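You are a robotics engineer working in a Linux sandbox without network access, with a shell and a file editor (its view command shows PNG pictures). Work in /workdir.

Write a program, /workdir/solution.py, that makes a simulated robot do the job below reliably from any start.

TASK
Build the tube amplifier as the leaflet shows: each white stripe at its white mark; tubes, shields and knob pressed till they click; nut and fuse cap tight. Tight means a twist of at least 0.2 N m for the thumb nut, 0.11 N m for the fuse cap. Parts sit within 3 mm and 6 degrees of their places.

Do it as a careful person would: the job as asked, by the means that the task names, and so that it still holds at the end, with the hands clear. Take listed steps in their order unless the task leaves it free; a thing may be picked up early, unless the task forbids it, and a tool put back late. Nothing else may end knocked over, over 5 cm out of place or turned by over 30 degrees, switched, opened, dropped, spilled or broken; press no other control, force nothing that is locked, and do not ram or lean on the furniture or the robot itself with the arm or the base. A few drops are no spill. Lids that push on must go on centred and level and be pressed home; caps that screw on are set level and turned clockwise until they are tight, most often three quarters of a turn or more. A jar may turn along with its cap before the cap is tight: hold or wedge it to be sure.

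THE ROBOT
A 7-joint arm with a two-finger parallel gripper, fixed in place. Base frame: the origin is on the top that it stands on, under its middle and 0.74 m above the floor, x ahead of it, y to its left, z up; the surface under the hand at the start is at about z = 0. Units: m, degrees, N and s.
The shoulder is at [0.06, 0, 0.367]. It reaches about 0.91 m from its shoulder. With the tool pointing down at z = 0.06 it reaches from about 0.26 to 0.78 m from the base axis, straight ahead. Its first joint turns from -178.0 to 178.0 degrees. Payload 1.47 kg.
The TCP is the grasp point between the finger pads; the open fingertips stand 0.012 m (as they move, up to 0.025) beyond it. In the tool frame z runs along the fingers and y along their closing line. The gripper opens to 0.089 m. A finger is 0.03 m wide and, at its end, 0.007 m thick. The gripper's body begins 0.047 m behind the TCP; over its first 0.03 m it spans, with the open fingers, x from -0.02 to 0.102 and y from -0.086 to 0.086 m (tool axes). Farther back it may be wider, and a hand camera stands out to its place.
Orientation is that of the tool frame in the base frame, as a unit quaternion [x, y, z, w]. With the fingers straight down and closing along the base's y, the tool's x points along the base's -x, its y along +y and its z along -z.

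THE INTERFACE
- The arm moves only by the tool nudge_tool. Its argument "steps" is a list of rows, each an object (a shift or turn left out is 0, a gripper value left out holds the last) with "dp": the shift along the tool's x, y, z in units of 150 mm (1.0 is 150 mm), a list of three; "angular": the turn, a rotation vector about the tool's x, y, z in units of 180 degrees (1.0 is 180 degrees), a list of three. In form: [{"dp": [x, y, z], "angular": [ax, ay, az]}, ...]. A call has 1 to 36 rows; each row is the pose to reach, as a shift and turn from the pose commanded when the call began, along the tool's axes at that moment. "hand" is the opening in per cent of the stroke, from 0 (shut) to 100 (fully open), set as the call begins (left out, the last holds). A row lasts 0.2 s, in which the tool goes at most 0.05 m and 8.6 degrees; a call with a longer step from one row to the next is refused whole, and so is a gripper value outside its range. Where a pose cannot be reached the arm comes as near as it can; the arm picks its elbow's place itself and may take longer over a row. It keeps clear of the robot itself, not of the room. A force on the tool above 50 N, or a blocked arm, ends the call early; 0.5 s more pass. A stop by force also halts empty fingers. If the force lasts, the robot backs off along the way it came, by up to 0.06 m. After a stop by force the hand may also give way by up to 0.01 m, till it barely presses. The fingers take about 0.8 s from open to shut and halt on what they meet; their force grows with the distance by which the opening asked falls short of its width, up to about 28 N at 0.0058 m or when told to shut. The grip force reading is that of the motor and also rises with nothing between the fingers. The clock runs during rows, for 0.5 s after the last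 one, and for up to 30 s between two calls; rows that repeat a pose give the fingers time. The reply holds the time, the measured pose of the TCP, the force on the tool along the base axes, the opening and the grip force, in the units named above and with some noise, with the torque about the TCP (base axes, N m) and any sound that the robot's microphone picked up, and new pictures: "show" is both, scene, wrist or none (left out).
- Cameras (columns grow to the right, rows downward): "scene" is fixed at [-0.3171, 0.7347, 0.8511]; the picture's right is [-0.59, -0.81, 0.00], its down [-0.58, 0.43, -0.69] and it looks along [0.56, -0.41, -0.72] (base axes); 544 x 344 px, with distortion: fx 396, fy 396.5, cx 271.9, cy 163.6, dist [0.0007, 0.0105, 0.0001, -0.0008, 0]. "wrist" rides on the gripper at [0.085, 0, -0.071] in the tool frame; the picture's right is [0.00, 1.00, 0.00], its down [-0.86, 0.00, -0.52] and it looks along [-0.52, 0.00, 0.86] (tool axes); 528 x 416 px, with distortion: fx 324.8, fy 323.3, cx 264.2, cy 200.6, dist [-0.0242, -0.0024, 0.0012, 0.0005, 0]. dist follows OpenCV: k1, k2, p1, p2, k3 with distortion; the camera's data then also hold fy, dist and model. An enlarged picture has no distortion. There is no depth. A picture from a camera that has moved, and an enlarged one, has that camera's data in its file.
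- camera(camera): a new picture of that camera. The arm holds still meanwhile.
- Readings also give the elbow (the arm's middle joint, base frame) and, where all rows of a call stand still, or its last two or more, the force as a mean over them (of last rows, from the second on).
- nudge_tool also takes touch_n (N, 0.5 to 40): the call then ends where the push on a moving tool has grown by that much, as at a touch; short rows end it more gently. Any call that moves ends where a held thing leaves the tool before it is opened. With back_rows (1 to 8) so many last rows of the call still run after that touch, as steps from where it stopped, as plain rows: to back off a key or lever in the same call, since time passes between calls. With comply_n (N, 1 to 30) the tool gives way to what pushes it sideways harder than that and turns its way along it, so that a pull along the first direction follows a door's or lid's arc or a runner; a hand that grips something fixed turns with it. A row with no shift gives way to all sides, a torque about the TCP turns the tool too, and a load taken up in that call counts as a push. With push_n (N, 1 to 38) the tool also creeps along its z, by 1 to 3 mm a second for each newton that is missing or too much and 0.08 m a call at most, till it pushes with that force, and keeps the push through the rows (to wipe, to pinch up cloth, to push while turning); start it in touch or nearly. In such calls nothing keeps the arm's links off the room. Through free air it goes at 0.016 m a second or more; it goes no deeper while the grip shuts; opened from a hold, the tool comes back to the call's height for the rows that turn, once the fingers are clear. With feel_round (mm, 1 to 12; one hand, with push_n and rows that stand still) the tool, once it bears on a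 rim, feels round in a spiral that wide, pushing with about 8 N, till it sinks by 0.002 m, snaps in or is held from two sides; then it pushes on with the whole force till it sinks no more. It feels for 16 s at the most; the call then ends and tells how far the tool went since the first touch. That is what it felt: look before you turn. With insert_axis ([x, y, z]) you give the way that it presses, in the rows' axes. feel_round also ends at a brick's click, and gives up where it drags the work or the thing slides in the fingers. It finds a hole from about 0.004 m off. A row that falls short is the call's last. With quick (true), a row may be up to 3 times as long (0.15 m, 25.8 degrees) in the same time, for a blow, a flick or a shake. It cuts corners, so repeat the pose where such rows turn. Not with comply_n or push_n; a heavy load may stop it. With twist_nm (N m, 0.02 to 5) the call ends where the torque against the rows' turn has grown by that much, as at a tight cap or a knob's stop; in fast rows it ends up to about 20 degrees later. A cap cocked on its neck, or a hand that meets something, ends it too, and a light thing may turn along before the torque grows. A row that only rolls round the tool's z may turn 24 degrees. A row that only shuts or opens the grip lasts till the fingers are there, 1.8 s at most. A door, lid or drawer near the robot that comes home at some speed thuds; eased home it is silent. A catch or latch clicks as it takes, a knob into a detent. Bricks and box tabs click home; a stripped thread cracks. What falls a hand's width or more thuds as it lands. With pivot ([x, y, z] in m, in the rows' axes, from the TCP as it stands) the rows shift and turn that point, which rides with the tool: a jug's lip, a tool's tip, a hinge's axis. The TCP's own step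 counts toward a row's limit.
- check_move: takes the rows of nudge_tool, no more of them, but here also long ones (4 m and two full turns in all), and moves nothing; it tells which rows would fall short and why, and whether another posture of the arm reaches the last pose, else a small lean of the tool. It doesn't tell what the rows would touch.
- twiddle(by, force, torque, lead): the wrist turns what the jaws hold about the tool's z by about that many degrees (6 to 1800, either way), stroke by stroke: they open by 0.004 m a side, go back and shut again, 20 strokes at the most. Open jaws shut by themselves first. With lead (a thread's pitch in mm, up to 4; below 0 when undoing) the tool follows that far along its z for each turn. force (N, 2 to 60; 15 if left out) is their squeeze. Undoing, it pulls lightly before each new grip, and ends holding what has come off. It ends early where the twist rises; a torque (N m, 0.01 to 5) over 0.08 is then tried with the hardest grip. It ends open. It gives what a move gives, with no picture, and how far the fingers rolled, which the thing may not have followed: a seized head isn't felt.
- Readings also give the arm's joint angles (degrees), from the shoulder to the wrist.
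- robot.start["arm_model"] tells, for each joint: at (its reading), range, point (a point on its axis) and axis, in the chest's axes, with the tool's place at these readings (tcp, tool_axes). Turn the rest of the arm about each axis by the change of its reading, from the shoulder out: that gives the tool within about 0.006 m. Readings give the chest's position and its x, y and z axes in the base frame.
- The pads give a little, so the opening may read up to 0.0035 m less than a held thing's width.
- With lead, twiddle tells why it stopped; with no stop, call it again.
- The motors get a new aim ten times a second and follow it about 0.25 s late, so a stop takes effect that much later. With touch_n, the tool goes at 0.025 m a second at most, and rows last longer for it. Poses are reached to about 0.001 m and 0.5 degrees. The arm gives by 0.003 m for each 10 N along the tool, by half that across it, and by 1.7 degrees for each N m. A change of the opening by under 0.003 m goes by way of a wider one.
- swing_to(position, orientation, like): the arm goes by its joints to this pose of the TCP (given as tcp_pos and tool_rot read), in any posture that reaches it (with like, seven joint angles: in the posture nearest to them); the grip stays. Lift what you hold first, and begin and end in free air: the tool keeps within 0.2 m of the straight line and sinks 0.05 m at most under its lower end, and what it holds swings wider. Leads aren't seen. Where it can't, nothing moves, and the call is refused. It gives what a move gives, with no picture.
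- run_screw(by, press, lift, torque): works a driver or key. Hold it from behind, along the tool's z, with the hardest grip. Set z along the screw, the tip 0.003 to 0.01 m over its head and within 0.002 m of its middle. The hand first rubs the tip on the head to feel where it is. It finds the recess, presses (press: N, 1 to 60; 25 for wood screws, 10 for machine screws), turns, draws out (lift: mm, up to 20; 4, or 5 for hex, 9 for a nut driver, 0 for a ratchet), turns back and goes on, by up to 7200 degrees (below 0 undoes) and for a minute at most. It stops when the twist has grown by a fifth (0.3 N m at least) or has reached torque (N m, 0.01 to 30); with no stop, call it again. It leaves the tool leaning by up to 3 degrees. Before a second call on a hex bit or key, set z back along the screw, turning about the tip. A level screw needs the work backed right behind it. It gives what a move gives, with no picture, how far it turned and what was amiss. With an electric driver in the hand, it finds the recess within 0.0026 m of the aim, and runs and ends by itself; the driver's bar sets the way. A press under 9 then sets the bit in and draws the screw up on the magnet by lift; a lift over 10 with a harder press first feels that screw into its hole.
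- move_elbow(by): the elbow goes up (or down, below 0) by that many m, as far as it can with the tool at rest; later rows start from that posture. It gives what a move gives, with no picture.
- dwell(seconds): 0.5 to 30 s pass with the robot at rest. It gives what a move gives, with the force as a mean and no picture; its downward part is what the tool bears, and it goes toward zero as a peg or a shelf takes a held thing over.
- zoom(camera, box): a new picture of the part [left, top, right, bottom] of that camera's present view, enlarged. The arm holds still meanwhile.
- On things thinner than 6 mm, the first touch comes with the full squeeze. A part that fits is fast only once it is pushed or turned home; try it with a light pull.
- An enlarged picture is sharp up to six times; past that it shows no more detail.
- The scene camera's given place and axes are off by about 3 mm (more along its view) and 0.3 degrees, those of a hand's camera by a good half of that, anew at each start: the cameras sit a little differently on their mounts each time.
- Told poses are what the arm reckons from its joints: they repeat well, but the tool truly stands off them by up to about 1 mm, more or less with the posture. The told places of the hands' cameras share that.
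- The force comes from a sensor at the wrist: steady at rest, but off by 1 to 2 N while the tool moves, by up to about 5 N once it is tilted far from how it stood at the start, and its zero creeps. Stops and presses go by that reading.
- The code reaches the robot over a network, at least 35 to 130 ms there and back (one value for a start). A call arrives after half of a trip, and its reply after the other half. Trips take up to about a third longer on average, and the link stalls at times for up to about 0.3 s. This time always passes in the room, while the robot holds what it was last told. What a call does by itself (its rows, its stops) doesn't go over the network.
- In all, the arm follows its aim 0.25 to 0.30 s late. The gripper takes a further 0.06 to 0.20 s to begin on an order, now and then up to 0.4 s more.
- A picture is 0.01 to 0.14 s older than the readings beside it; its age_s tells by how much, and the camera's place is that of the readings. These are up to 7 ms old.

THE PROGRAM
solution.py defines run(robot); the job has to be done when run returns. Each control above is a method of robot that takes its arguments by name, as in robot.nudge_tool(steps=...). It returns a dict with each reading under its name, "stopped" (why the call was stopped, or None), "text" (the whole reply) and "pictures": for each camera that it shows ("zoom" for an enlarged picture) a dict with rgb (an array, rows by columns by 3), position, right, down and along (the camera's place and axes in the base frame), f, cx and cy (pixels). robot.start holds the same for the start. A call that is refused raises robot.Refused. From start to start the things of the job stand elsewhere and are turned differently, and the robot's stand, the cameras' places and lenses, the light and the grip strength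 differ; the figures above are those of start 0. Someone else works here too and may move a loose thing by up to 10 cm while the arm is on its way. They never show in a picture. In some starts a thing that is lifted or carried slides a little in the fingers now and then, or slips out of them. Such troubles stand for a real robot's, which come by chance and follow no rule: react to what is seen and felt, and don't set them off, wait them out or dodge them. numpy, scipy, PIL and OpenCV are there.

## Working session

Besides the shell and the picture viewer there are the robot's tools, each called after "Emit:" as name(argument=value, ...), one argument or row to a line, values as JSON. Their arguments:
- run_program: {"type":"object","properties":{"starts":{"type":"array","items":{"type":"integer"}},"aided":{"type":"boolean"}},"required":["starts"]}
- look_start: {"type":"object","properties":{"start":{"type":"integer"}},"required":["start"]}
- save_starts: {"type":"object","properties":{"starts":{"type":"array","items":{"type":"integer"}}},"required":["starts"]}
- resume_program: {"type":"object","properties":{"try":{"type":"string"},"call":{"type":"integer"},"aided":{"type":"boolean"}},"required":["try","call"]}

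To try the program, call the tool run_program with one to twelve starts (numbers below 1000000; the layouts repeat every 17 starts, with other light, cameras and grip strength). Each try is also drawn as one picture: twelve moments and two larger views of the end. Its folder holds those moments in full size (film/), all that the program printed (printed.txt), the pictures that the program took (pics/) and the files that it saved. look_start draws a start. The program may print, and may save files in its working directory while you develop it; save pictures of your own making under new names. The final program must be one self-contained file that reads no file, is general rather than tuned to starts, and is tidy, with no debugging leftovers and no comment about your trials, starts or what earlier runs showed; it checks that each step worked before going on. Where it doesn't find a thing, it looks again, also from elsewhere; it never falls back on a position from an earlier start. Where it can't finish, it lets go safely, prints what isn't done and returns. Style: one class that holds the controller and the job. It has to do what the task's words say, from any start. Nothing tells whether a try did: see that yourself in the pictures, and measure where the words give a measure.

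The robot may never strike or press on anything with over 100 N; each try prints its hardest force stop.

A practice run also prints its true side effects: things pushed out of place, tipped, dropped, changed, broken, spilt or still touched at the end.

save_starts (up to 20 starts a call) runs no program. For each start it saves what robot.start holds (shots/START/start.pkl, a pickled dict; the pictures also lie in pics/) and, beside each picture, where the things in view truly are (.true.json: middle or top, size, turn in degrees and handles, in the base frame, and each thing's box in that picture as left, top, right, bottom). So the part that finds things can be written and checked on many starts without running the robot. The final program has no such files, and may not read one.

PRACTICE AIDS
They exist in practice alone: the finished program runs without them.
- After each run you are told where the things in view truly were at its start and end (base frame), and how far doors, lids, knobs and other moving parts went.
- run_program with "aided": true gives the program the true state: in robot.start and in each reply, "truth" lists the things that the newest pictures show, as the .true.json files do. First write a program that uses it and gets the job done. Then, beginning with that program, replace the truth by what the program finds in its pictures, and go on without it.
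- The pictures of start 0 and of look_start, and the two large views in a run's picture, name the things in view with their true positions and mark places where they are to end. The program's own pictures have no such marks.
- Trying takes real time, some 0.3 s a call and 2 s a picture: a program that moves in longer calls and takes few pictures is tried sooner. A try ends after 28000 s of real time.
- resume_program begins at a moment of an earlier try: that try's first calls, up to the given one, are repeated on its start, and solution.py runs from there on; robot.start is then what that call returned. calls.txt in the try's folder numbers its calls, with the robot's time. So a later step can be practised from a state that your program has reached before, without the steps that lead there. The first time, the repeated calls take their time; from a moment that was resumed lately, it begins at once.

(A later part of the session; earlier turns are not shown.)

View /workdir/pics/a.png

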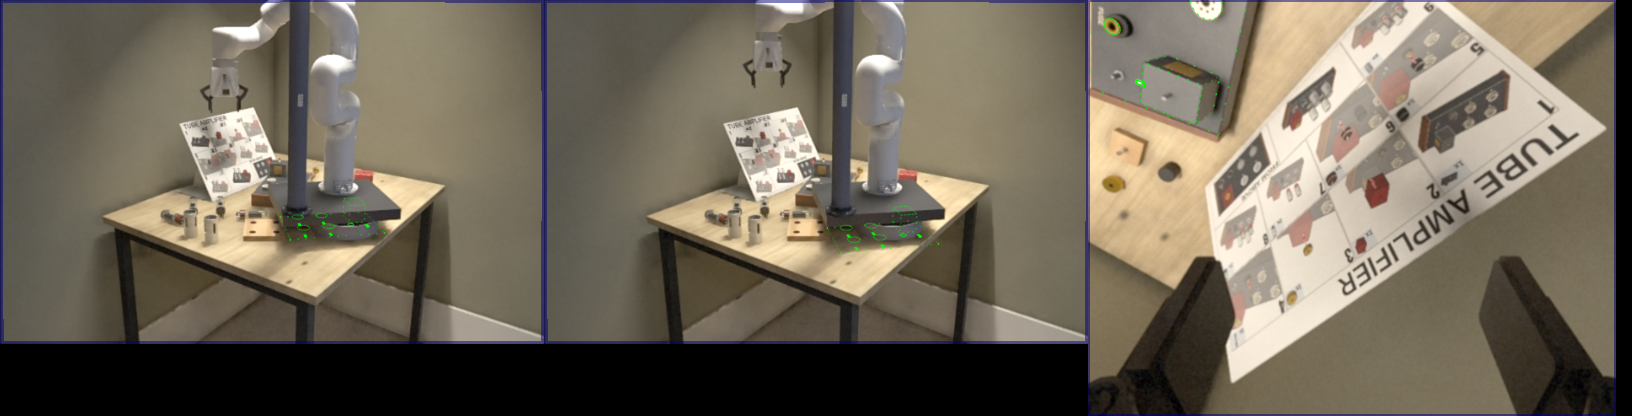

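```bash
cd /workdir; wc -l src/*.py; cat dev/mk.sh; cat src/a_geometry.py
```

```text
   414 src/a_geometry.py
   622 src/b_vision.py
  1016 src/c_builder.py
     2 src/y_aided.py
    24 src/y_collect.py
    36 src/y_dev.py
    48 src/y_drops.py
    44 src/y_exp.py
    40 src/y_stress.py
     7 src/y_twist.py
    43 src/z_log.py
  2296 total
#!/bin/bash
cd /workdir/src; f="a_geometry.py b_vision.py c_builder.py"; for x in "$@"; do f="$f $x"; done; cat $f > /workdir/solution.py; python3 -m py_compile /workdir/solution.py && wc -l /workdir/solution.py
"""Build the tube amplifier: cover, thumb nut, fuse, fuse cap, knob, tubes and shields.

Things are found by fitting their edges to the pictures. Grasps and routes are chosen with a
sphere model of the arm. Poses are 4 x 4 frames; lengths are in metres, angles in degrees.
A part's frame lies at its foot, with z along its axis and x toward its white stripe.
"""
import contextlib
import itertools
import re
from types import SimpleNamespace as Record

import cv2
import numpy as np
from scipy.spatial.transform import Rotation

SHOULDER = np.array([.06, 0, .367])
UP = np.array([0, 0, 1.])
STROKE = .089
PLAY = .012
LOOKING = .07
HOVER = .09
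TABLE = (.98, .82)
STUD = (.0824, .0358)

# width: between the pads; tips: fingertip height over the foot; mounts: places on the deck;
# mouth and home: height of the foot where it first meets its mount, and when seated;
# repeat: the turn after which the part fits again (0: any); mark: where its stripe has to point;
# slack: for a part that does not click, how far over its home it counts as put on.
PARTS = {
    'cover': Record(width=.056, depth=.070, height=.058, tips=.030, repeat=180, slack=.0025,
                    mounts=[STUD], mouth=.104, home=.050),
    'thumb nut': Record(width=.027, height=.014, tips=.003, repeat=0, tight=.2, pitch=.001, slack=.0085,
                        mounts=[STUD], mouth=.119, home=.108),
    'fuse': Record(width=.006, height=.032, tips=.020, repeat=0, slack=.0025,
                   mounts=[(.0468, -.0465)], mouth=.068, home=.052),
    'fuse cap': Record(width=.026, height=.025, tips=.009, repeat=0, tight=.11, pitch=.002, slack=.009,
                       mounts=[(.0468, -.0465)], mouth=.0696, home=.0625),
    'knob': Record(width=.031, height=.018, tips=.004, repeat=360, mark=90,
                   mounts=[(.1053, -.0465)], mouth=.064, home=.053),
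    'tall tube': Record(width=.035, height=.101, tips=.056, repeat=360, mark=-90,
                        mounts=[(-.0155, .0423), (-.088, .0423)], mouth=.063, home=.0515),
    'short tube': Record(width=.031, height=.073, tips=.038, repeat=360, mark=-90,
                         mounts=[(-.0155, -.0363), (-.088, -.0363)], mouth=.063, home=.0515),
    'shield': Record(width=.039, height=.078, tips=.048, repeat=0,
                     mounts=[(-.0155, -.0363), (-.088, -.0363)], mouth=.1245, home=.050),
}
# holes: where the parts of these kinds stand; floor: the height of their feet there.
RACKS = {
    'holder': Record(width=.124, depth=.124, height=.018, kinds=('tall tube', 'short tube'),
                     holes=[(x, y) for x in (-.035, .035) for y in (-.035, .035)], floor=.005),
    'block': Record(width=.044, depth=.044, height=.014, kinds=('fuse',), holes=[(0, 0)], floor=0),
}
THINGS = {**RACKS, **PARTS}
TRANSFORMER = Record(width=.047, depth=.061, height=.104, tips=.08)


# ---------------------------------------------------------------- frames

def turn(axis, degrees):
    """A turn about 'x', 'y' or 'z'. An array of angles gives a stack of frames."""
    angle = np.radians(degrees)
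    frame = np.zeros(np.shape(angle) + (4, 4)) + np.eye(4)
    i, j = {'x': (1, 2), 'y': (2, 0), 'z': (0, 1)}[axis]
    frame[..., i, i] = frame[..., j, j] = np.cos(angle)
    frame[..., j, i], frame[..., i, j] = np.sin(angle), -np.sin(angle)
    return frame


def shift(x=0, y=0, z=0):
    offset = np.stack(np.broadcast_arrays(x, y, z), -1)
    frame = np.zeros(offset.shape[:-1] + (4, 4)) + np.eye(4)
    frame[..., :3, 3] = offset
    return frame


def spin(vector):
    """The frame of a rotation vector in radians."""
    frame = np.zeros(np.shape(vector)[:-1] + (4, 4)) + np.eye(4)
    frame[..., :3, :3] = Rotation.from_rotvec(vector).as_matrix()
    return frame


def rotation_vector(frame):
    return Rotation.from_matrix(frame[..., :3, :3]).as_rotvec()


def moved(frame, offset):
    """The frame shifted along the base axes."""
    return shift(*np.moveaxis(np.asarray(offset), -1, 0)) @ frame


def inverse(frame):
    return np.linalg.inv(frame)


def apply(frame, points):
    return np.asarray(points) @ np.swapaxes(frame[..., :3, :3], -1, -2) + frame[..., None, :3, 3]


def length(vectors):
    return np.linalg.norm(vectors, axis=-1)


def unit(vectors):
    return vectors / (length(vectors)[..., None] + 1e-12)


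def dot(a, b):
    return (a * b).sum(-1)


def heading(vectors):
    return np.degrees(np.arctan2(vectors[..., 1], vectors[..., 0]))


def wrap(degrees):
    return (degrees + 180) % 360 - 180


def is_upright(frame):
    return frame[2, 2] > .7


def middle(thing):
    return apply(thing.frame, [THINGS[thing.kind].height / 2 * UP])[0]


def apart(first, second):
    """How far the points of a hand-sized thing lie apart between two frames."""
    probes = [[0, 0, 0], [0, 0, .06], [.04, 0, 0]]
    return length(apply(first, probes) - apply(second, probes)).max()


def line(start, goal, count=30):
    """Frames from start to goal along a straight line, turning evenly."""
    share = np.linspace(0, 1, count)[:, None]
    frames = start @ spin(share * rotation_vector(inverse(start) @ goal))
    frames[:, :3, 3] = start[:3, 3] + share * (goal - start)[:3, 3]
    return frames


# ---------------------------------------------------------------- solids and the arm's model

def prism(frame, size_x, size_y, low, high, corner=0., margin=.012):
    """An upright solid in `frame`; `margin` is the room that the arm likes to leave round it."""
    return Record(into=inverse(frame @ shift(z=(low + high) / 2)), corner=corner, margin=margin,
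                  half=np.array([size_x / 2 - corner, size_y / 2 - corner, (high - low) / 2]))


def cylinder(frame, width, low, high, margin=.012):
    return prism(frame, width, width, low, high, width / 2, margin)


def distance(points, solid):
    """Signed distance of points from a solid."""
    x, y, z = np.moveaxis(np.abs(apply(solid.into, points)) - solid.half, -1, 0)
    flat = np.hypot(np.maximum(x, 0), np.maximum(y, 0)) + np.minimum(np.maximum(x, y), 0)
    flat -= solid.corner
    return np.hypot(np.maximum(flat, 0), np.maximum(z, 0)) + np.minimum(np.maximum(flat, z), 0)


def solid_for(spec, frame):
    if hasattr(spec, 'depth'):
        return prism(frame, spec.width, spec.depth, 0, spec.height,
                     margin=.004 if hasattr(spec, 'holes') else .012)
    return cylinder(frame, spec.width, 0, spec.height)


def solid_of(thing):
    return solid_for(THINGS[thing.kind], thing.frame)


def chassis_solids(chassis):
    stud = chassis @ shift(*STUD)
    core = [prism(stud, .048, .063, 0, .104, margin=.002), cylinder(stud, .006, 0, .119, .002)]
    for solid in core:
        solid.transformer = True
    return [prism(chassis, .294, .164, 0, .051, margin=.003)] + core


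def mount_solids(chassis):
    """The sockets and the fuse holder."""
    return [cylinder(chassis @ shift(*mount), width, 0, height, .002)
            for kind, width, height in (('tall tube', .034, .063), ('short tube', .034, .063),
                                        ('fuse', .017, .0686)) for mount in PARTS[kind].mounts]


def mount_frame(chassis, spec, mount):
    return chassis @ shift(*mount, spec.home) @ turn('z', getattr(spec, 'mark', 0))


def percent(opening):
    return float(np.clip(100 * opening / STROKE, 0, 100))


def fingertip(opening):
    """How far the fingertips stand beyond the TCP."""
    return np.sqrt(.055 ** 2 - (opening / 2 - .009) ** 2) - .0299


def hand_spheres(opening):
    """The hand as rows of x, y, z and radius in the tool frame."""
    tip, inner = fingertip(opening), opening / 2
    spheres = [(-.04, 0, -.095, .018), (-.04, 0, -.122, .018), (.091, 0, -.078, .022),
               (.091, 0, -.097, .022), (.05, 0, -.125, .014), (.07, 0, -.11, .014),
               (0, 0, -.072, .025), (0, 0, -.17, .045), (0, 0, -.21, .045), (0, 0, -.25, .05)]
    for side in (-1, 1):
        for back, thick in ((0, .007), (.01, .008), (.02, .013), (.03, .015), (.04, .018),
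                            (.05, .026), (.061, .034)):
            spheres += [(x, side * (inner + thick), tip - back, 0) for x in (-.015, 0, .015)]
        spheres += [(x, side * inner, tip - back, 0) for x in (-.015, .015) for back in (0, .02)]
        spheres += [(0, side * (inner + .031), z, .016) for z in (-.057, -.08)]
        spheres += [(0, side * .03, -.072, .025), (0, side * .016, -.105, .038),
                    (0, side * .016, -.135, .038)]
    return np.array(spheres)


def span(spec, grip=None):
    """A part's width between the pads in this grip, or else in the widest."""
    return spec.width if grip is not None and abs(grip[1, 1]) < .7 else getattr(spec, 'depth', spec.width)


def hull(spec):
    """Points on a part's outside, in its frame."""
    if hasattr(spec, 'depth'):
        rim = [(x * spec.width / 2, y * spec.depth / 2) for x in (-1, 0, 1) for y in (-1, 0, 1)]
    else:
        rim = spec.width / 2 * turn('z', np.arange(0, 360, 45))[:, :2, 0]
    return np.array([(x, y, z) for x, y in rim for z in np.linspace(0, spec.height, 4)])


def laden_spheres(spec, grip):
    """The hand with a part in it; `grip` is the part's frame in the tool frame."""
    points = apply(grip, hull(spec))
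    return np.vstack([hand_spheres(span(spec, grip)), np.c_[points, np.zeros(len(points))]])


def forward(joints):
    """The tool's frames for a stack of joint angles."""
    frame = shift(*SHOULDER)
    links = [(0, 0), (0, 0), (0, 0), (.0525, .293), (-.0775, .3425), (0, 0), (-.076, .247)]
    for (x, z), axis, angle in zip(links, 'zyzyzyz', joints.T):
        frame = frame @ shift(x, 0, z) @ turn(axis, angle)
    return frame @ turn('z', 180)


def joints_for(tool):
    """Joint angles that bring the tool to this frame with the elbow up."""
    bearing = heading(tool[:3, 3] - SHOULDER)
    joints = np.array([bearing, 0, 0, 130, 0, 50, wrap(bearing - heading(tool[:3, 0]))])
    trials = np.diag([1, 1, .3, 1, 1, 1, 1])
    for _ in range(16):
        tools = forward(np.vstack([joints, joints + trials]))
        errors = np.c_[(tool - tools)[:, :3, 3], .25 * rotation_vector(tool @ inverse(tools))]
        slopes = errors[0] - errors[1:]
        step = slopes @ np.linalg.solve(slopes.T @ slopes + 1e-7 * np.eye(6), errors[0]) @ trials
        joints = joints + step / max(1, np.abs(step).max() / 25)
    return wrap(joints + [0, 0, 0, -90, 0, 0, 0]) + [0, 0, 0, 90, 0, 0, 0]


def arm_posture(tools):
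    """The elbow-up posture for a stack of tool frames: its strain and the links' spheres."""
    axis = tools[:, :3, 2]
    flange = tools[:, :3, 3] - .247 * axis - SHOULDER
    upper, fore = np.hypot(.0525, .293), np.hypot(.0775, .3425)
    hinge = unit(np.cross(UP, flange))
    for _ in range(10):
        wrist = flange + .076 * unit(np.cross(hinge, axis))
        side, span = unit(np.cross(UP, wrist)), length(wrist)
        outward = np.cross(side, UP)
        fold = np.arccos(np.clip((span ** 2 - upper ** 2 - fore ** 2) / (2 * upper * fore), -1, 1))
        pitch = (np.arctan2(dot(wrist, outward), wrist[:, 2])
                 - np.arctan2(fore * np.sin(fold), upper + fore * np.cos(fold)))
        slope = (pitch + fold + np.arctan2(.0775, .3425))[:, None]
        forearm = np.sin(slope) * outward + np.cos(slope) * UP
        hinge = unit(hinge + unit(np.cross(forearm, axis) + .45 * side))
    elbow = upper * (np.sin(pitch)[:, None] * outward + np.cos(pitch)[:, None] * UP)
    bend = np.degrees(fold) + 22.9
    twist = np.degrees(np.arccos(np.clip(dot(hinge, side), -1, 1)))
    roll = np.degrees(np.arccos(np.clip(-dot(hinge, tools[:, :3, 1]), -1, 1)))
    strain = (twist / 70) ** 2
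    for value, easy, limit in ((bend, 162, 177), (-bend, -65, -40), (twist, 80, 115),
                               (roll, 145, 169), (-length(wrist[:, :2]), -.11, -.06)):
        share = np.maximum(value - easy, 0) / (limit - easy)
        strain = strain + np.where(share < 1, 3 * share ** 2, np.inf)
    links = [(wrist, .05), ((wrist + flange) / 2, .055), (elbow, .07), (elbow - .06 * side, .06)]
    links += [(wrist - back * forearm - aside * hinge, .045) for back, aside in
              ((0, .055), (.06, .06), (.12, .04), (.18, 0), (.25, 0), (.32, 0))]
    trunk = [(0 * side, .062), (.06 * side, .06), (.3 * elbow + .04 * side, .055),
             (.6 * elbow, .055)]

    def stack(spheres):
        return np.stack([c for c, _ in spheres], 1) + SHOULDER, np.array([r for _, r in spheres])

    return strain, stack(links), stack(trunk)


def pole_gap(links, radii):
    return (distance(links, POLE) - radii).min(-1)


def elbow_behind(tools):
    """How far the elbow stands behind the shoulder, where it can sweep into the pole."""
    links = arm_posture(tools)[1][0] - SHOULDER
    return -dot(links[:, 2], unit(links[:, 0] * [1, 1, 0]))


def risk(tools, spheres, solids, most_strain=np.inf):
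    """What it costs to hold the tool at each of these frames; infinite where it cannot be."""
    shape, tools = tools.shape[:-2], tools.reshape(-1, 4, 4)
    strain, (links, link_radii), (trunk, trunk_radii) = arm_posture(tools)
    hand = apply(tools, spheres[:, :3])
    big = (spheres[:, 3] > 0) | (spheres[:, 2] > .025)

    def penalty(gap, margin):
        return np.where(gap > .0015, 6 * np.maximum(1 - gap / margin, 0) ** 2, np.inf)

    gaps = length(hand[:, big, None] - trunk[:, None]) - spheres[big, 3, None] - trunk_radii
    cost = np.minimum(strain, most_strain) + penalty(gaps.min((1, 2)) - .005, .02)
    cost += penalty(pole_gap(links, link_radii) - .012, .03)
    for solid in solids:
        near = np.isfinite(cost) & (distance(tools[:, :3, 3], solid) < .35)
        gap = (distance(hand[near], solid) - spheres[:, 3]).min(1, initial=1)
        cost[near] += penalty(gap, solid.margin)
        if solid.into is not POLE.into:
            cost += penalty((distance(links, solid) - link_radii).min(1), .04)
    return cost.reshape(shape)


def way_out(tools):
    """The steepest way up that keeps a part between the open pads."""
    closing = tools[..., :3, 1]
    return unit(UP - closing * closing[..., 2:])


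def grasp_options(spec, frame, floor=0.):
    """Tool frames in the part's frame, by yaw and by style, and what each of them costs."""
    yaws = np.arange(0, 360, 90 if hasattr(spec, 'depth') else 10)
    clearance = .003 if is_upright(frame) or spec.height > .04 else .0016
    if is_upright(frame):
        tilts = np.array([0, 8, -8, 16, -16, 25, -25, 35, -35, 45, -45, 55, -55])
        angles = np.radians(np.abs(tilts))
        heights, bites = spec.tips + .012 * np.cos(angles) + .015 * np.sin(angles), .012
        costs = (tilts / 16) ** 2
    else:
        slants = np.array([45, 55, 65, 78, 90, 105, 125, 135])
        tilts, shares, bites = map(np.ravel, np.meshgrid(
            np.r_[slants, -slants], np.linspace(0, 1, 5), (.012, .007, .004)))
        heights = .32 * spec.height + shares * max(.36 * spec.height, .18 * spec.height + .012)
        costs = (np.minimum(np.abs(tilts), 90) / 70) ** 2 + 1 - shares + 250 * (.012 - bites)
    tip = fingertip(spec.width)
    grasps = (turn('z', yaws)[:, None] @ shift(z=heights) @ turn('x', 180) @ turn('y', tilts)
              @ shift(z=bites - tip))
    tools, hand = frame @ grasps, hand_spheres(spec.width + PLAY)
    tips = np.vstack([hand, hand_spheres(spec.width)])
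    lowest = apply(tools, tips[tips[:, 2] > .01, :3])[..., 2].min(-1)
    lift = np.maximum(floor + clearance - lowest, 0) / way_out(tools)[..., 2].clip(.5)
    grasps = inverse(frame) @ moved(tools, lift[..., None] * way_out(tools))
    axis = apply(inverse(grasps), np.linspace(.25, 1, 61)[:, None] * spec.height * UP)
    covered = .75 * spec.height * ((np.abs(axis[..., 0]) < .015) & (axis[..., 2] < tip)).mean(-1)
    body = hand[hand[:, 3] > 0]
    room = distance(apply(grasps, body[:, :3]), solid_for(spec, np.eye(4))) - body[:, 3]
    good = (room.min(-1) > .003) & (covered > .0018)
    good &= (tools[..., 2, 2] < -.55) & (np.abs(tools[..., 2, 1]) < .55)
    costs = costs + 12 * tools[..., 2, 1] ** 2 + 5 * np.maximum(1 - covered / .008, 0)
    return yaws, grasps, np.where(good, costs, np.inf)


def station_risk(tools, spec, solids, rise=None, costs=0.):
    """Adds the risk of setting a part down from `rise` at these tool frames, or else of taking it."""
    stops = [(0, 0, PLAY), (0, 0, 0)]
    if rise is None:
        stops += [(0, back, PLAY) for back in (.02, .05, HOVER)] + [(.02, 0, 0)]
    else:
        stops += [(up, 0, PLAY) for up in (.015, .035, .06, rise)]
    worst = np.where(np.isfinite(costs), np.zeros(tools.shape[:-2]), np.inf)
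    for up, back, play in stops:
        left = np.isfinite(worst)
        if left.any():
            there = moved(tools[left] @ shift(z=-back), up * way_out(tools[left]))
            cost = risk(there, hand_spheres(span(spec) + play), solids)
            # A part that cannot be lifted where it stands can still be drawn aside first.
            worst[left] = np.maximum(worst[left], cost.clip(max=12 if up and rise is None else None))
    return costs + worst


def stroke_cost(costs):
    """What screwing adds at each yaw: it needs a wide free run, most of it still ahead."""
    free = costs < costs.min(0) + 4
    ahead, behind = (np.cumprod([np.roll(free, sense * k, 0) for k in range(33)], 0).sum(0) * 10
                     for sense in (1, -1))
    return 300 / np.clip(ahead + behind - 20, 1, 320) + 60 / (ahead + 1)


def mounting_cost(chassis):
    """How awkward the whole job is with the chassis standing at this frame."""
    total, solids = 0, STAND + chassis_solids(chassis)
    for kind, spec in PARTS.items():
        for mount in spec.mounts:
            target = mount_frame(chassis, spec, mount)
            _, grasps, costs = grasp_options(spec, target)
            costs = station_risk(target @ grasps, spec, solids, spec.mouth - spec.home + .06, costs)
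            if hasattr(spec, 'tight'):
                costs += stroke_cost(costs)
            total += min(costs.min(), 40) ** 2 / 8
            solids = solids + [solid_of(Record(kind=kind, frame=target))] * (kind != 'fuse') * (
                kind != 'short tube')
    return total


POLE = cylinder(shift(-.095, .17), .075, .1, 2, margin=.03)
STAND = [POLE, prism(shift(.0025, .0485), .283, .361, .06, .104, margin=.015),
         cylinder(shift(.06), .14, 0, .115), cylinder(shift(.06), .11, .1, .33, margin=.02)]
UNDER_STAND = prism(shift(.0025, .0485), .24, .31, 0, .104)
```

```bash
cd /workdir; sed -n 1,520p src/b_vision.py
```

```text
# ---------------------------------------------------------------- pictures

def project(view, points):
    """Pixel places of points, and their depths."""
    x, y, depth = np.moveaxis(apply(view.into, points), -1, 0)
    depth = np.maximum(depth, 1e-3)
    return np.stack([x, y], -1) / depth[..., None] * view.focal + view.centre, depth


def sample(image, pixels, outside=0.):
    """The image's values at these pixel places."""
    flat = pixels.reshape(-1, 2).astype(np.float32)
    grid = np.resize(flat, (len(flat) // 1000 + 1, 1000, 2))
    values = cv2.remap(image, grid, None, cv2.INTER_LINEAR, borderValue=(outside,) * 4)
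    values = values.reshape((-1,) + image.shape[2:])[:len(flat)]
    return values.reshape(pixels.shape[:-1] + image.shape[2:])


def told_frame(picture):
    frame = shift(*picture['position'])
    frame[:3, :3] = Rotation.from_matrix(
        np.column_stack([picture[key] for key in ('right', 'down', 'along')])).as_matrix()
    return frame


def make_view(picture, frame, wood):
    """A picture without distortion, taken from this frame. `wood` is the table's colour."""
    focal = np.array([picture['f'], picture.get('fy', picture['f'])])
    centre = np.array([picture['cx'], picture['cy']]) - .5
    rgb = np.asarray(picture['rgb'], np.float32)
    seen = np.ones(rgb.shape[:2], np.float32)
    if picture.get('dist') is not None:
        matrix = np.array([[focal[0], 0, centre[0]], [0, focal[1], centre[1]], [0, 0, 1]])
        rgb, seen = (cv2.undistort(image, matrix, np.array(picture['dist'], float))
                     for image in (rgb, seen))
    red, green, blue = np.moveaxis(np.log(blur(rgb, .6) + 8), -1, 0)
    inside = cv2.erode(np.uint8(seen > .99), np.ones((5, 5)), borderValue=0)
    return Record(tone=np.float32(np.dstack([red - green, blue - green, green])), wood=wood,
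                  frame=frame, into=inverse(frame), focal=focal, centre=centre,
                  size=np.array(seen.shape[::-1]), limit=np.float32(9 * inside), maps={})


def changed(record, **fields):
    return Record(**{**vars(record), **fields})


def sees(view, points):
    """Which points the view shows."""
    pixels, depths = project(view, points)
    return (.01 < depths) & (depths < sample(view.limit, pixels))


def blur(image, sigma):
    return cv2.GaussianBlur(image, (0, 0), sigma)


def mask_hand(view, tool, opening):
    """Mark the part of the view that the fingers hide."""
    tip = fingertip(opening)
    for side in (-1, 1):
        for sections in (((0, .007), (.022, .012), (.058, .028)), ((.055, .04), (.075, .045))):
            corners = [(x, side * (opening / 2 + y), tip - back) for back, thick in sections
                       for x in (-.015, .016) for y in (-.001, thick)]
            outline = cv2.convexHull(np.int32(project(view, apply(tool, corners))[0]))
            cv2.fillConvexPoly(view.limit, outline, 0)
    view.limit = cv2.erode(view.limit, np.ones((5, 5)))


def mask_solids(view, solids):
    """The view with a note, at each pixel, of how far it sees before a solid is in the way."""
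    columns, rows = np.meshgrid(*(np.arange(1.5, size, 4) for size in view.size))
    rays = np.dstack([(np.dstack([columns, rows]) - view.centre) / view.focal, 1 + 0 * rows])
    nearest = np.full(rows.shape, 9.)
    for solid in solids:
        local = solid.into @ view.frame
        half, ways = solid.half + [solid.corner, solid.corner, 0], rays @ local[:3, :3].T + 1e-9
        walls = [(side * half - local[:3, 3]) / ways for side in (-1, 1)]
        enter, leave = np.minimum(*walls).max(-1), np.maximum(*walls).min(-1)
        nearest = np.minimum(nearest, np.where((0 < enter) & (enter < leave), enter + .004, 9))
    nearest = cv2.resize(np.float32(nearest), view.limit.shape[::-1], interpolation=cv2.INTER_NEAREST)
    return changed(view, limit=np.minimum(view.limit, nearest), maps={})


def edge_map(view, grain):
    """The view's edges as doubled directions, at a grain given in pixels, and its depth limit."""
    grain = 2 ** (max(round(2 * np.log2(grain)), -1) / 2)
    if grain not in view.maps:
        sigma = max(.7, grain / 2)
        tone = blur(view.tone, sigma)
        across, down = (cv2.Sobel(tone, -1, *order) * np.float32([2.5, 2, 1]) * sigma ** .5 / 8
                        for order in ((1, 0), (0, 1)))
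        xx, yy, xy = dot(across, across), dot(down, down), dot(across, down)
        contrast = blur(xx + yy, 2 * sigma) + .035 ** 2
        edges = blur(np.dstack([xx - yy, 2 * xy]) / contrast[..., None], .8 * grain)
        view.maps = {**dict(list(view.maps.items())[-2:]),
                     grain: np.float32(np.dstack([edges, view.limit]))}
    return view.maps[grain]


# Shapes are given in millimetres. An edge sample is a row of: place, the stretch of edge that it
# stands for, and the normals of the two faces that meet there. A paint sample is a row of: place,
# normal, and how the colour differs from the table's wood (log of red and of blue over green).
WOOD = (.2, -.37)
GREY, BRASS, RED, BROWN, BEECH, CREAM = (
    (-.14, .27), (.11, -.7), (.55, .17), (.28, .1), (.08, 0), (-.07, .16))


def edge(start, end, first=UP, second=UP, weight=1., count=6):
    stretch = (np.array(end) - start) / count
    return [[*(start + (k + .5) * stretch), *(weight * stretch), *first, *second]
            for k in range(count)]


def ring(radius, z, first=UP, second=None, weight=1., at=(0, 0), count=16):
    """A circle where a flat face meets the round side, or else the second face."""
    return [[*(radius * out + [*at, z]), *(weight * 2 * np.pi * radius / count * along), *first,
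             *(out if second is None else second)]
            for out, along, _ in turn('z', np.arange(count) * 360 / count)[:, :3, :3].swapaxes(1, 2)]


def flanks(radius, low, high, weight=1.):
    """The outline of a round side, for an eye toward x."""
    return [row for y in (-radius, radius) for row in edge(
        (.09 * radius, y, low), (.09 * radius, y, high), (1, 0, 0), (1, 0, 0), weight, 5)]


def drum(radius, low, high, weight=1.):
    return (ring(radius, low, -UP, weight=weight) + flanks(radius, low, high, weight)
            + ring(radius, high, weight=weight))


def button(radius, height):
    """A drum with a groove under its bevelled top."""
    return (ring(radius, .3, -UP) + flanks(radius, .3, height - 2.6)
            + ring(radius, height - 2.6, weight=.7) + ring(radius - .3, height - 1.3, weight=.5)
            + ring(radius - 1.3, height, UP, UP, .7))


def cuboid(size_x, size_y, low, high, at=(0, 0), weight=1.):
    half, rows = np.array([size_x, size_y, 0]) / 2, []
    for out, along, _ in turn('z', np.arange(0, 360, 90))[:, :3, :3].swapaxes(1, 2):
        first, last = ((out + side * along) * half + [*at, 0] for side in (-1, 1))
        rows += edge(first + high * UP, last + high * UP, out, UP, weight)
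        rows += edge(first + low * UP, last + low * UP, out, -UP, weight / 2, 3)
        rows += edge(last + low * UP, last + high * UP, out, along, weight, 3)
    return rows


def top_paint(colour, radius, z, at=(0, 0), count=4, face=UP):
    return [[*(radius * out + [*at, z]), *face, *colour]
            for out in turn('z', 45 + np.arange(count) * 360 / count)[:, :3, 0]]


def side_paint(colour, radius, *heights):
    return [[*(radius * out + z * UP), *(out - .4 * np.array([1, 0, 0])), *colour]
            for z in heights for out in turn('z', [-35, 35])[:, :3, 0]]


def wall_paint(colour, spots, *heights):
    """Paint on glossy walls, which show their own colour only when the thing lies on its side."""
    return [[*spot, z, *unit(np.array(spot)), -.9, *colour] for spot in spots for z in heights]


def shape(edges, paint, key, is_round=True):
    """`key` is the height of a spot on the axis near which the thing always shows edges."""
    edges, paint = np.array(edges, float), np.array(paint, float)
    edges[:, :6] /= 1000
    paint[:, :3] /= 1000
    return Record(edges=edges, paint=paint, key=key / 1000, is_round=is_round,
                  total=length(edges[:, 3:6]).sum())


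def tube(glass, plate, micas, getter, base):
    edges = (drum(15.3, 13.6, 30) + flanks(glass, 39, getter[1] - 6, .4) + flanks(plate, *micas, .7)
             + flanks(9.5, 2, 13, .3) + ring(*getter, UP, -UP, 1.3))
    for z in micas:
        edges += ring(.855 * glass, z, UP, -UP, .6)
    paint = top_paint(GREY, 4, getter[1] + 3) + side_paint(GREY, 4, *np.linspace(*micas, 4)[1:3])
    return shape(edges, paint + side_paint(base, 15.4, 17, 24), 31)


def chassis_shape(taken=()):
    """The chassis without the mounts that are taken."""
    def is_free(at):
        return all(length(np.array(at) - 1000 * np.array(mount)) > 5 for mount in taken)

    edges, paint = cuboid(269, 158.4, 49.9, 50, (.5, 0), .4), []
    for x, y in 1000 * np.array(PARTS['tall tube'].mounts + PARTS['short tube'].mounts):
        edges += cuboid(4.3, 9.3, 49.9, 50, (x, y - 25.9))[::2]
        if is_free((x, y)):
            edges += ring(16.7, 63, UP, UP, 2, (x, y))
            paint += top_paint(CREAM, 13, 63, (x, y))
    if is_free((46.8, -46.5)):
        edges += ring(8, 68.6, UP, UP, 2, (46.8, -46.5))
    size = (47, 61, 50, 104) if is_free((82.4, 35.8)) else (55, 69, 50, 108)
    edges += cuboid(*size, (82.4, 35.8), .3) + cuboid(4.3, 9.3, 49.9, 50, (105.2, -23))
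    return shape(edges, paint + top_paint(GREY, 15, 50, (-52, 3)), 63, False)


def slots(radius, width, low, high):
    """Three long openings in a round side."""
    rows = []
    for out, along, _ in turn('z', [0, 120, 240])[:, :3, :3].swapaxes(1, 2):
        face, ends = out, [radius * out + z * UP for z in (low, high)]
        for side in (-width / 2 * along, width / 2 * along):
            rows += edge(ends[0] + side + 2 * UP, ends[1] + side - 2 * UP, face, face)
        for end in ends:
            rows += edge(end - width / 4 * along, end + width / 4 * along, face, face, 3, 2)
    return rows


def leaflet_shape():
    corners = np.array([(-210, -94, 0), (210, -94, 0), (210, 48, 265), (-210, 48, 265)])
    front = (0, -.88, .47)
    edges = [row for k in range(4) for row in edge(corners[k - 1], corners[k], front, UP, count=16)]
    paint = [[*(row[:3] + .04 * (corners.mean(0) - row[:3])), *front, *GREY] for row in edges]
    return shape(edges, paint, 0, False)


SHAPES = {
    'cover': shape(cuboid(55, 69, 0, 57.6) + ring(3.6, 58, UP, UP, 2),
                   top_paint(RED, 24, 58, count=8) + top_paint(RED, 20, 0, face=-UP)
                   + wall_paint(RED, [(28, 0), (-28, 0), (0, 35), (0, -35)], 20, 40), 58, False),
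    'thumb nut': shape(drum(13.6, 3.5, 13.8) + ring(3.4, 13.8, UP, UP, count=8),
                       top_paint(BRASS, 8, 14) + top_paint(BRASS, 8, 0, face=-UP), 14),
    'fuse': shape(drum(3.1, .3, 6.8) + flanks(2.9, 7, 25) + drum(3.1, 24.9, 31.6),
                  top_paint(GREY, 0, 32, count=1) + side_paint(GREY, 2, 10, 20), 16),
    'fuse cap': shape(button(12.9, 25), top_paint(GREY, 7, 25) + side_paint(GREY, 12, 12)
                      + top_paint(GREY, 11, 0, face=-UP), 25),
    'knob': shape(button(15.7, 18.2), top_paint(BROWN, 9, 18) + side_paint(BROWN, 15, 8)
                  + top_paint(BROWN, 11, 0, face=-UP), 18),
    'tall tube': tube(17.9, 10.1, (41, 84.5), (12.7, 97.8), BROWN),
    'short tube': tube(14.1, 6, (41.2, 56.8), (9.9, 70.4), GREY),
    'shield': shape(ring(19.9, 77.6) + ring(17, 78, UP, UP) + flanks(19.8, 0, 78, .5)
                    + ring(19.9, 0, -UP, weight=.5), top_paint(GREY, 18.4, 78, count=8)
                    + wall_paint(GREY, [(19.5, 0)], 8, 16, 24, 72), 78),
    'block': shape(cuboid(44, 44, 0, 14), top_paint(BEECH, 20, 14, count=8), 14, False),
    'holder': shape(cuboid(124, 124, 0, 18) + [row for x, y in RACKS['holder'].holes for row in
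                                               ring(9.8, 18, UP, UP, 1.5, (1e3 * x, 1e3 * y), 8)],
                    top_paint(BEECH, 22, 18, count=8) + top_paint(BEECH, 72, 18), 18, False),
    'socket': shape(ring(16.7, 63, UP, UP), top_paint(CREAM, 11, 63), 63),
    'chassis': chassis_shape(),
    'leaflet': leaflet_shape(),
}
# The edges that tell a fallen part's top from its foot, or a fuse from a pair of lines.
MARKS = {kind: shape(edges, top_paint(GREY, 0, 0), 0, kind not in ('cover', 'shield')) for kind, edges in {
    'cover': ring(3.6, 58, UP, UP, 5),
    'thumb nut': ring(7.7, 0, -UP, -UP) + ring(4.4, 0, -UP, -UP),
    'fuse': [row for z in (.2, 6.8, 25.2, 31.8) for row in ring(3, z)],
    'fuse cap': ring(9, 0, -UP, -UP),
    'knob': ring(4.7, 0, -UP, -UP) + ring(3.2, 1, -UP, -UP),
    'shield': slots(19.4, 8, 34, 66),
}.items()}
FUSE_END = shape(drum(3.1, 24.9, 31.6), top_paint(GREY, 0, 32, count=1), 32)
# The least edge score of a part that sits in its place, and the score of a thing in plain sight.
SEATED = {'cover': .36, 'thumb nut': .4, 'fuse': .22, 'fuse cap': .28, 'knob': .34,
          'tall tube': .22, 'short tube': .2, 'shield': .36}
PLAIN = {'holder': .85, 'block': .85, 'cover': 1., 'thumb nut': 1., 'fuse': .4, 'fuse cap': 1.,
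         'knob': .85, 'tall tube': .55, 'short tube': .55, 'shield': .95}


def match(form, frames, views, grain):
    """How well the views show the shape at each of these frames: by its edges, by its colours."""
    if frames[..., 0, 0].size > 4000:
        chunks = np.array_split(frames.reshape(-1, 4, 4), frames[..., 0, 0].size // 3000 + 1)
        scores = np.hstack([match(form, chunk, views, grain) for chunk in chunks])
        return scores.reshape((2,) + frames.shape[:-2])
    stack, sums = frames.reshape(-1, 4, 4), np.zeros((4, frames[..., 0, 0].size))
    for view in views:
        pixels, depths = project(view, stack[:, :3, 3] + form.key * stack[:, :3, 2])
        near = (np.abs(pixels - view.size / 2) < view.size / 2
                + .04 * view.focal / np.maximum(depths, .1)[:, None]).all(-1) & (depths > .04)
        if not near.any():
            continue
        poses = stack[near]
        eyes = dot(poses[:, :3, :3].swapaxes(1, 2), (view.frame - poses)[:, None, :3, 3])
        if form.is_round:
            poses = poses @ turn('z', heading(eyes))
            eyes = np.c_[length(eyes[:, :2]), 0 * eyes[:, 1], eyes[:, 2]]
        lens = np.c_[np.diag(view.focal), view.centre]
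        lens = np.float32(np.vstack([lens, UP]) @ (view.into @ poses)[:, :3]).swapaxes(0, 1)
        edges = edge_map(view, grain * view.focal[0] / np.median(depths[near]))

        def facing(places, normals):
            return np.float32(eyes) @ np.float32(normals.T) > dot(places, normals)

        def look(image, places):
            x, y, depth = lens @ np.float32(np.c_[places, np.ones(len(places))].T)
            depth = np.maximum(depth, .01)
            x, y = x / depth, y / depth
            return x, y, depth, *cv2.split(cv2.remap(image, x, y, cv2.INTER_LINEAR))

        places, stretches, *normals = np.split(form.edges, 4, 1)
        x, y, depth, even, odd, limit = look(edges, places)
        dx, dy, dz = lens[..., :3] @ np.float32(stretches.T / view.focal[0])
        dx, dy = dx - x * dz, dy - y * dz
        size = np.sqrt(dx * dx + dy * dy) + 1e-9
        seen = (depth < limit) & (facing(places, normals[0]) | facing(places, normals[1]))
        sums[0, near] += (seen * (even * (dy * dy - dx * dx) - 2 * odd * dx * dy) / size).sum(1)
        sums[1, near] += (seen * size).sum(1)
        places, normals, colours = np.split(form.paint, [3, 6], 1)
        x, y, depth, red, blue, _ = look(view.tone, places)
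        seen = (depth < cv2.remap(view.limit, x, y, cv2.INTER_NEAREST)) & facing(places, normals)
        red, blue = red - view.wood[0], blue - view.wood[1]
        a, b = np.float32(colours.T / dot(colours, colours))
        alike = np.clip(1.5 * (red * a + blue * b), -.5, 1) - np.abs(red * b - blue * a).clip(.3, 1.3)
        sums[2, near] += (seen * (alike + .3)).sum(1)
        sums[3, near] += seen.sum(1)
    scores = sums[::2] / (sums[1::2] + [[.4 * form.total], [.2 * len(form.paint)]])
    return scores.reshape((2,) + frames.shape[:-2])


def refine(form, frames, views, freedom, grains, axes=None):
    """Fit a stack of frames to the views. Returns the frames and their scores.

    `freedom` holds the first steps along and about x, y and z, in the base's or in other `axes`.
    """
    random, axes = np.random.default_rng(0), np.eye(3) if axes is None else axes[:3, :3]
    pivots = shift(*(frames[:, :3, 3] + form.key * frames[:, :3, 2]).T)[:, None]
    steps = np.diag(np.r_[freedom[:3], np.radians(freedom[3:])])
    mean, spread = np.zeros((len(frames), 1, 6)), np.array([steps] * len(frames))
    count = 25 * np.count_nonzero(freedom)
    weights = np.log(count // 5 + .5) - np.log(np.arange(1, count // 5 + 1))
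    weights = (weights / weights.sum())[:, None]

    def placed(changes):
        turns = spin((changes[..., 3:] @ axes.T).reshape(-1, 3)).reshape(changes.shape[:2] + (4, 4))
        return moved(pivots @ turns @ inverse(pivots) @ frames[:, None], changes[..., :3] @ axes.T)

    for grain in np.repeat(grains, 3):
        trials = random.normal(size=(count, spread.shape[1])) @ spread
        edges, colours = match(form, placed(mean + trials), views, grain)
        order = np.argsort(-edges - .1 * colours, 1)[:, :len(weights), None]
        best = np.take_along_axis(trials, order, 1)
        mean = mean + (weights * best).sum(1, keepdims=True)
        spread = np.concatenate([.9 * np.sqrt(weights) * best, .4 * spread], 1)
    frames = placed(mean)[:, 0]
    return frames, match(form, frames, views, .001)


def resting_frames(kind, pose):
    """The ways in which a thing rests on a flat place, with its key spot over the origin."""
    form = SHAPES[kind]
    if pose == 'lying':
        spec, slope = PARTS[kind], 94 if kind == 'short tube' else 90
        sides = [(spec.width, 0)] + ([(spec.depth, 90)] if hasattr(spec, 'depth') else [])
        return np.vstack([shift(z=width / 2) @ turn('z', np.arange(0, 360, 10.)) @ turn('y', slope)
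                          @ turn('z', roll) @ shift(z=-form.key) for width, roll in sides])
    frames = turn('z', np.arange(0, 1 if form.is_round else 180 if kind == 'cover' else 90, 9.))
    return frames @ shift(z=PARTS[kind].height) @ turn('x', 180) if pose == 'overturned' else frames


def poses_of(kind, tidy):
    """The poses in which a thing can rest outside a rack: as it is laid out, or after a fall."""
    if tidy or kind in RACKS:
        return {'tall tube': ['lying'], 'short tube': ['standing', 'lying'],
                'fuse': []}.get(kind, ['standing'])
    return ['standing', 'lying'] + ([] if 'tube' in kind or kind == 'fuse' else ['overturned'])


def likeness(thing):
    """How well the thing was seen: about 1 where it is truly there."""
    if thing.kind == 'fuse' and thing.fallen:
        return (thing.scores[0] - .12) / .3
    return (thing.scores[0] + .2 * thing.scores[1]) / PLAIN[thing.kind]


def busy_map(view, scale):
    """How many edges lie round each pixel; `scale` is in pixels to the metre."""
    return blur(length(edge_map(view, .001 * scale)[..., :2]), .011 * scale)


def red_map(view, scale):
    """How much redder than wood the surroundings of each pixel are."""
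    return blur(view.tone[..., 0] + view.tone[..., 1] - sum(view.wood), .011 * scale)


def spot_map(view, scale):
    """How much each pixel differs from all that lies 2 cm away, as a small thing does."""
    size, least = np.int32(view.size * 1000 / scale), .4
    tone = cv2.resize(blur(view.tone, .001 * scale), size) * np.float32([2.5, 2, 1])
    for x, y in 20 * turn('z', np.arange(0, 360, 10))[:, :2, 0]:
        other = cv2.warpAffine(tone, np.float32([[1, 0, x], [0, 1, y]]), size,
                               borderMode=cv2.BORDER_REPLICATE)
        least = np.minimum(least, np.sqrt(np.einsum('ijk,ijk->ij', tone - other, tone - other)))
    return cv2.resize(cv2.dilate(least, np.ones((5, 5))), view.size)


def likeliest(places, views, count, mapping):
    """The places that stand out most in these maps of the views."""
    total, seen = 0, .2
    for view in views:
        (pixels, depths), visible = project(view, places), sees(view, places)
        if visible.any():
            image = mapping(view, view.focal[0] / np.median(depths[visible]))
            total, seen = total + visible * sample(image, pixels), seen + visible
    return np.argsort(-total / seen + np.zeros(len(places)))[:count]


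def detect(kind, pose, places, views, count):
    """The likeliest things of a kind that rest on these places."""
    form, rests = SHAPES[kind], resting_frames(kind, pose)
    keys = places + apply(rests[0], [form.key * UP])
    if kind == 'fuse':
        places = places[likeliest(keys, views, 150, spot_map)]
        places = np.vstack([places + (x, y, 0) for x in (-.001, .001) for y in (-.001, .001)])
    elif kind in PARTS:
        places = places[likeliest(keys, views, max(len(places) // 10, 25000 // len(rests)),
                                  red_map if kind == 'cover' else busy_map)]
    elif kind in RACKS:
        places = places[::3]
    frames = shift(*places.T)[:, None] @ rests
    edges, colours = match(form, frames, views, {'fuse': .0012, 'holder': .004}.get(kind, .0025))
    scores, chosen, floors = edges + .12 * colours, [], []
    while len(chosen) < count and scores.max(initial=0) > 0:
        place, rest = np.unravel_index(scores.argmax(), scores.shape)
        chosen.append(frames[place, rest])
        floors.append(places[place, 2])
        alike = (dot(rests[:, :3, 2], rests[rest, :3, 2]) > .8) | (kind == 'fuse')
        scores[np.ix_(length(places - places[place]) < .012, alike)] = 0
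    if not chosen:
        return []
    grain = .001 if kind == 'fuse' else .002
    frames, scores = refine(form, np.array(chosen), views,
                            [grain, grain, 0, 0, 0, 4 * (len(rests) > 1)], (grain, grain / 2))
    return [Record(kind=kind, frame=frame, floor=floor, scores=score, fallen=False)
            for frame, floor, score in zip(frames, floors, scores.T)]


def settle(thing, views):
    """The thing as the views show it, shifted and turned a little on what it rests on."""
    form = SHAPES[thing.kind]
    turning = 0 if form.is_round and abs(thing.frame[2, 2]) > .99 else 2
    frames, scores = refine(form, thing.frame[None], views, [.002, .002, 0, 0, 0, turning],
                            (.002, .001, .0005))
    return changed(thing, frame=frames[0], scores=scores[:, 0])


def find_lean(part, views):
    """The part as it leans on something, where the views clearly show that; else as it is."""
    frames, scores = refine(SHAPES[part.kind], part.frame[None], views, [.003, .003, .002, 6, 6, 4],
                            (.004, .003, .002, .001, .0005))
    leaning = changed(part, frame=frames[0], scores=scores[:, 0])
    return leaning if likeness(leaning) > max(likeness(part) + .2, .75) else part


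def find_pose(part, views):
    """How a fallen part rests close to where it was seen. Its marks tell its top from its foot."""
    def worth(thing):
        if part.kind not in MARKS:
            return thing.scores[0]
        rolls = turn('z', np.arange(0, 120 if part.kind == 'shield' else 1, 4.))
        marks = match(MARKS[part.kind], thing.frame @ rolls, views, .0005)[0].max()
        hidden = thing.frame[2, 2] * (-1 if part.kind == 'cover' else 1) > .7
        return thing.scores[0] + (marks if part.kind == 'fuse' else marks - .25 * (not hidden))

    height = PARTS[part.kind].height
    ticks = np.arange(-.6 * height - .014, .6 * height + .015, .004)
    places = [(*(middle(part)[:2] + (x, y)), part.floor) for x in ticks for y in ticks]
    frames = [thing.frame for pose in poses_of(part.kind, False)
              for thing in detect(part.kind, pose, np.array(places), views, 4)] + [part.frame]
    if part.kind in MARKS:
        frames += [frame @ shift(z=height) @ turn('x', 180) for frame in frames
                   if part.kind != 'fuse' or not is_upright(frame)]
    return max((settle(changed(part, frame=frame), views) for frame in frames), key=worth)


def find_grip(kind, tool, grip, view):
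    """How a part sits between the pads, as it may have slid from `grip`."""
    x, z, pitch = map(np.ravel, np.meshgrid(np.linspace(-.01, .01, 41), np.linspace(-.008, .02, 57),
                                            np.linspace(-8, 8, 11)))
    grips, slide = shift(x, 0, z) @ turn('y', pitch) @ grip, np.hypot(x, z)
    edges, _ = match(SHAPES[kind], tool @ grips, [view], .0005)
    doubt = np.minimum(15 * slide, .03) + slide + .00035 * np.abs(pitch) / PARTS[kind].height
    return grips[np.argmax(edges - doubt)]


def find_stripe(thing, views):
    """The turn about its axis that brings the thing's x to its white stripe, and the contrast."""
    yaws = np.arange(360.)
    outward = turn('z', yaws)[:, None, :3, 0]
    if thing.kind == 'knob':
        places, normals = outward * np.linspace(.008, .013, 6)[:, None] + .018 * UP, UP
    else:
        places, normals = outward * .0156 + np.linspace(.017, .029, 6)[:, None] * UP, outward
    places, normals = apply(thing.frame, places), normals @ thing.frame[:3, :3].T
    total, weight = 0, .3
    for view in views:
        light = sample(view.tone[..., 2], project(view, places)[0])
        light = np.mean([np.roll(light, step, 0) for step in range(-4, 5)], 0)
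        facing = dot(unit(view.frame[:3, 3] - places), normals)
        facing = np.clip(facing - .1, 0, 1) * sees(view, places)
        facing = np.minimum(np.roll(facing, 14, 0), np.roll(facing, -14, 0))
        beside = np.maximum(np.roll(light, 17, 0), np.roll(light, -17, 0))
        total, weight = total + (facing * (light - beside)).sum(1), weight + facing.sum(1)
    contrast = np.roll(total / weight, 180 - np.argmax(total / weight))
    peak = np.maximum(contrast - contrast.max() / 2, 0)[165:196]
    yaw = np.argmax(total / weight) + np.average(np.arange(-15, 16), weights=peak + 1e-9)
    return wrap(yaw), contrast.max()


def judge_seat(part, view):
    """Whether the view shows the part within 3 mm of its frame, and how far it is turned from it.

    The turn is None where the part has a stripe that the view does not show.
    """
    offsets = np.array(list(itertools.product(np.linspace(-1, 1, 7), repeat=3))) * [.0015, .0015, .003]
    frames = moved(part.frame, offsets)
    edges, _ = match(FUSE_END if part.kind == 'fuse' else SHAPES[part.kind], frames, [view], .0006)
    yaw, contrast = 0, 1
    if hasattr(PARTS[part.kind], 'mark'):
        best = frames[np.argmax(edges - 15 * length(offsets))]
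        yaw, contrast = find_stripe(changed(part, frame=best), [view])
    return edges.max() > SEATED[part.kind], yaw if contrast > .3 else None


def best_fit(form, frames, views, grain):
    """The best of many frames for a large thing that stands on the table, and its edge score."""
```

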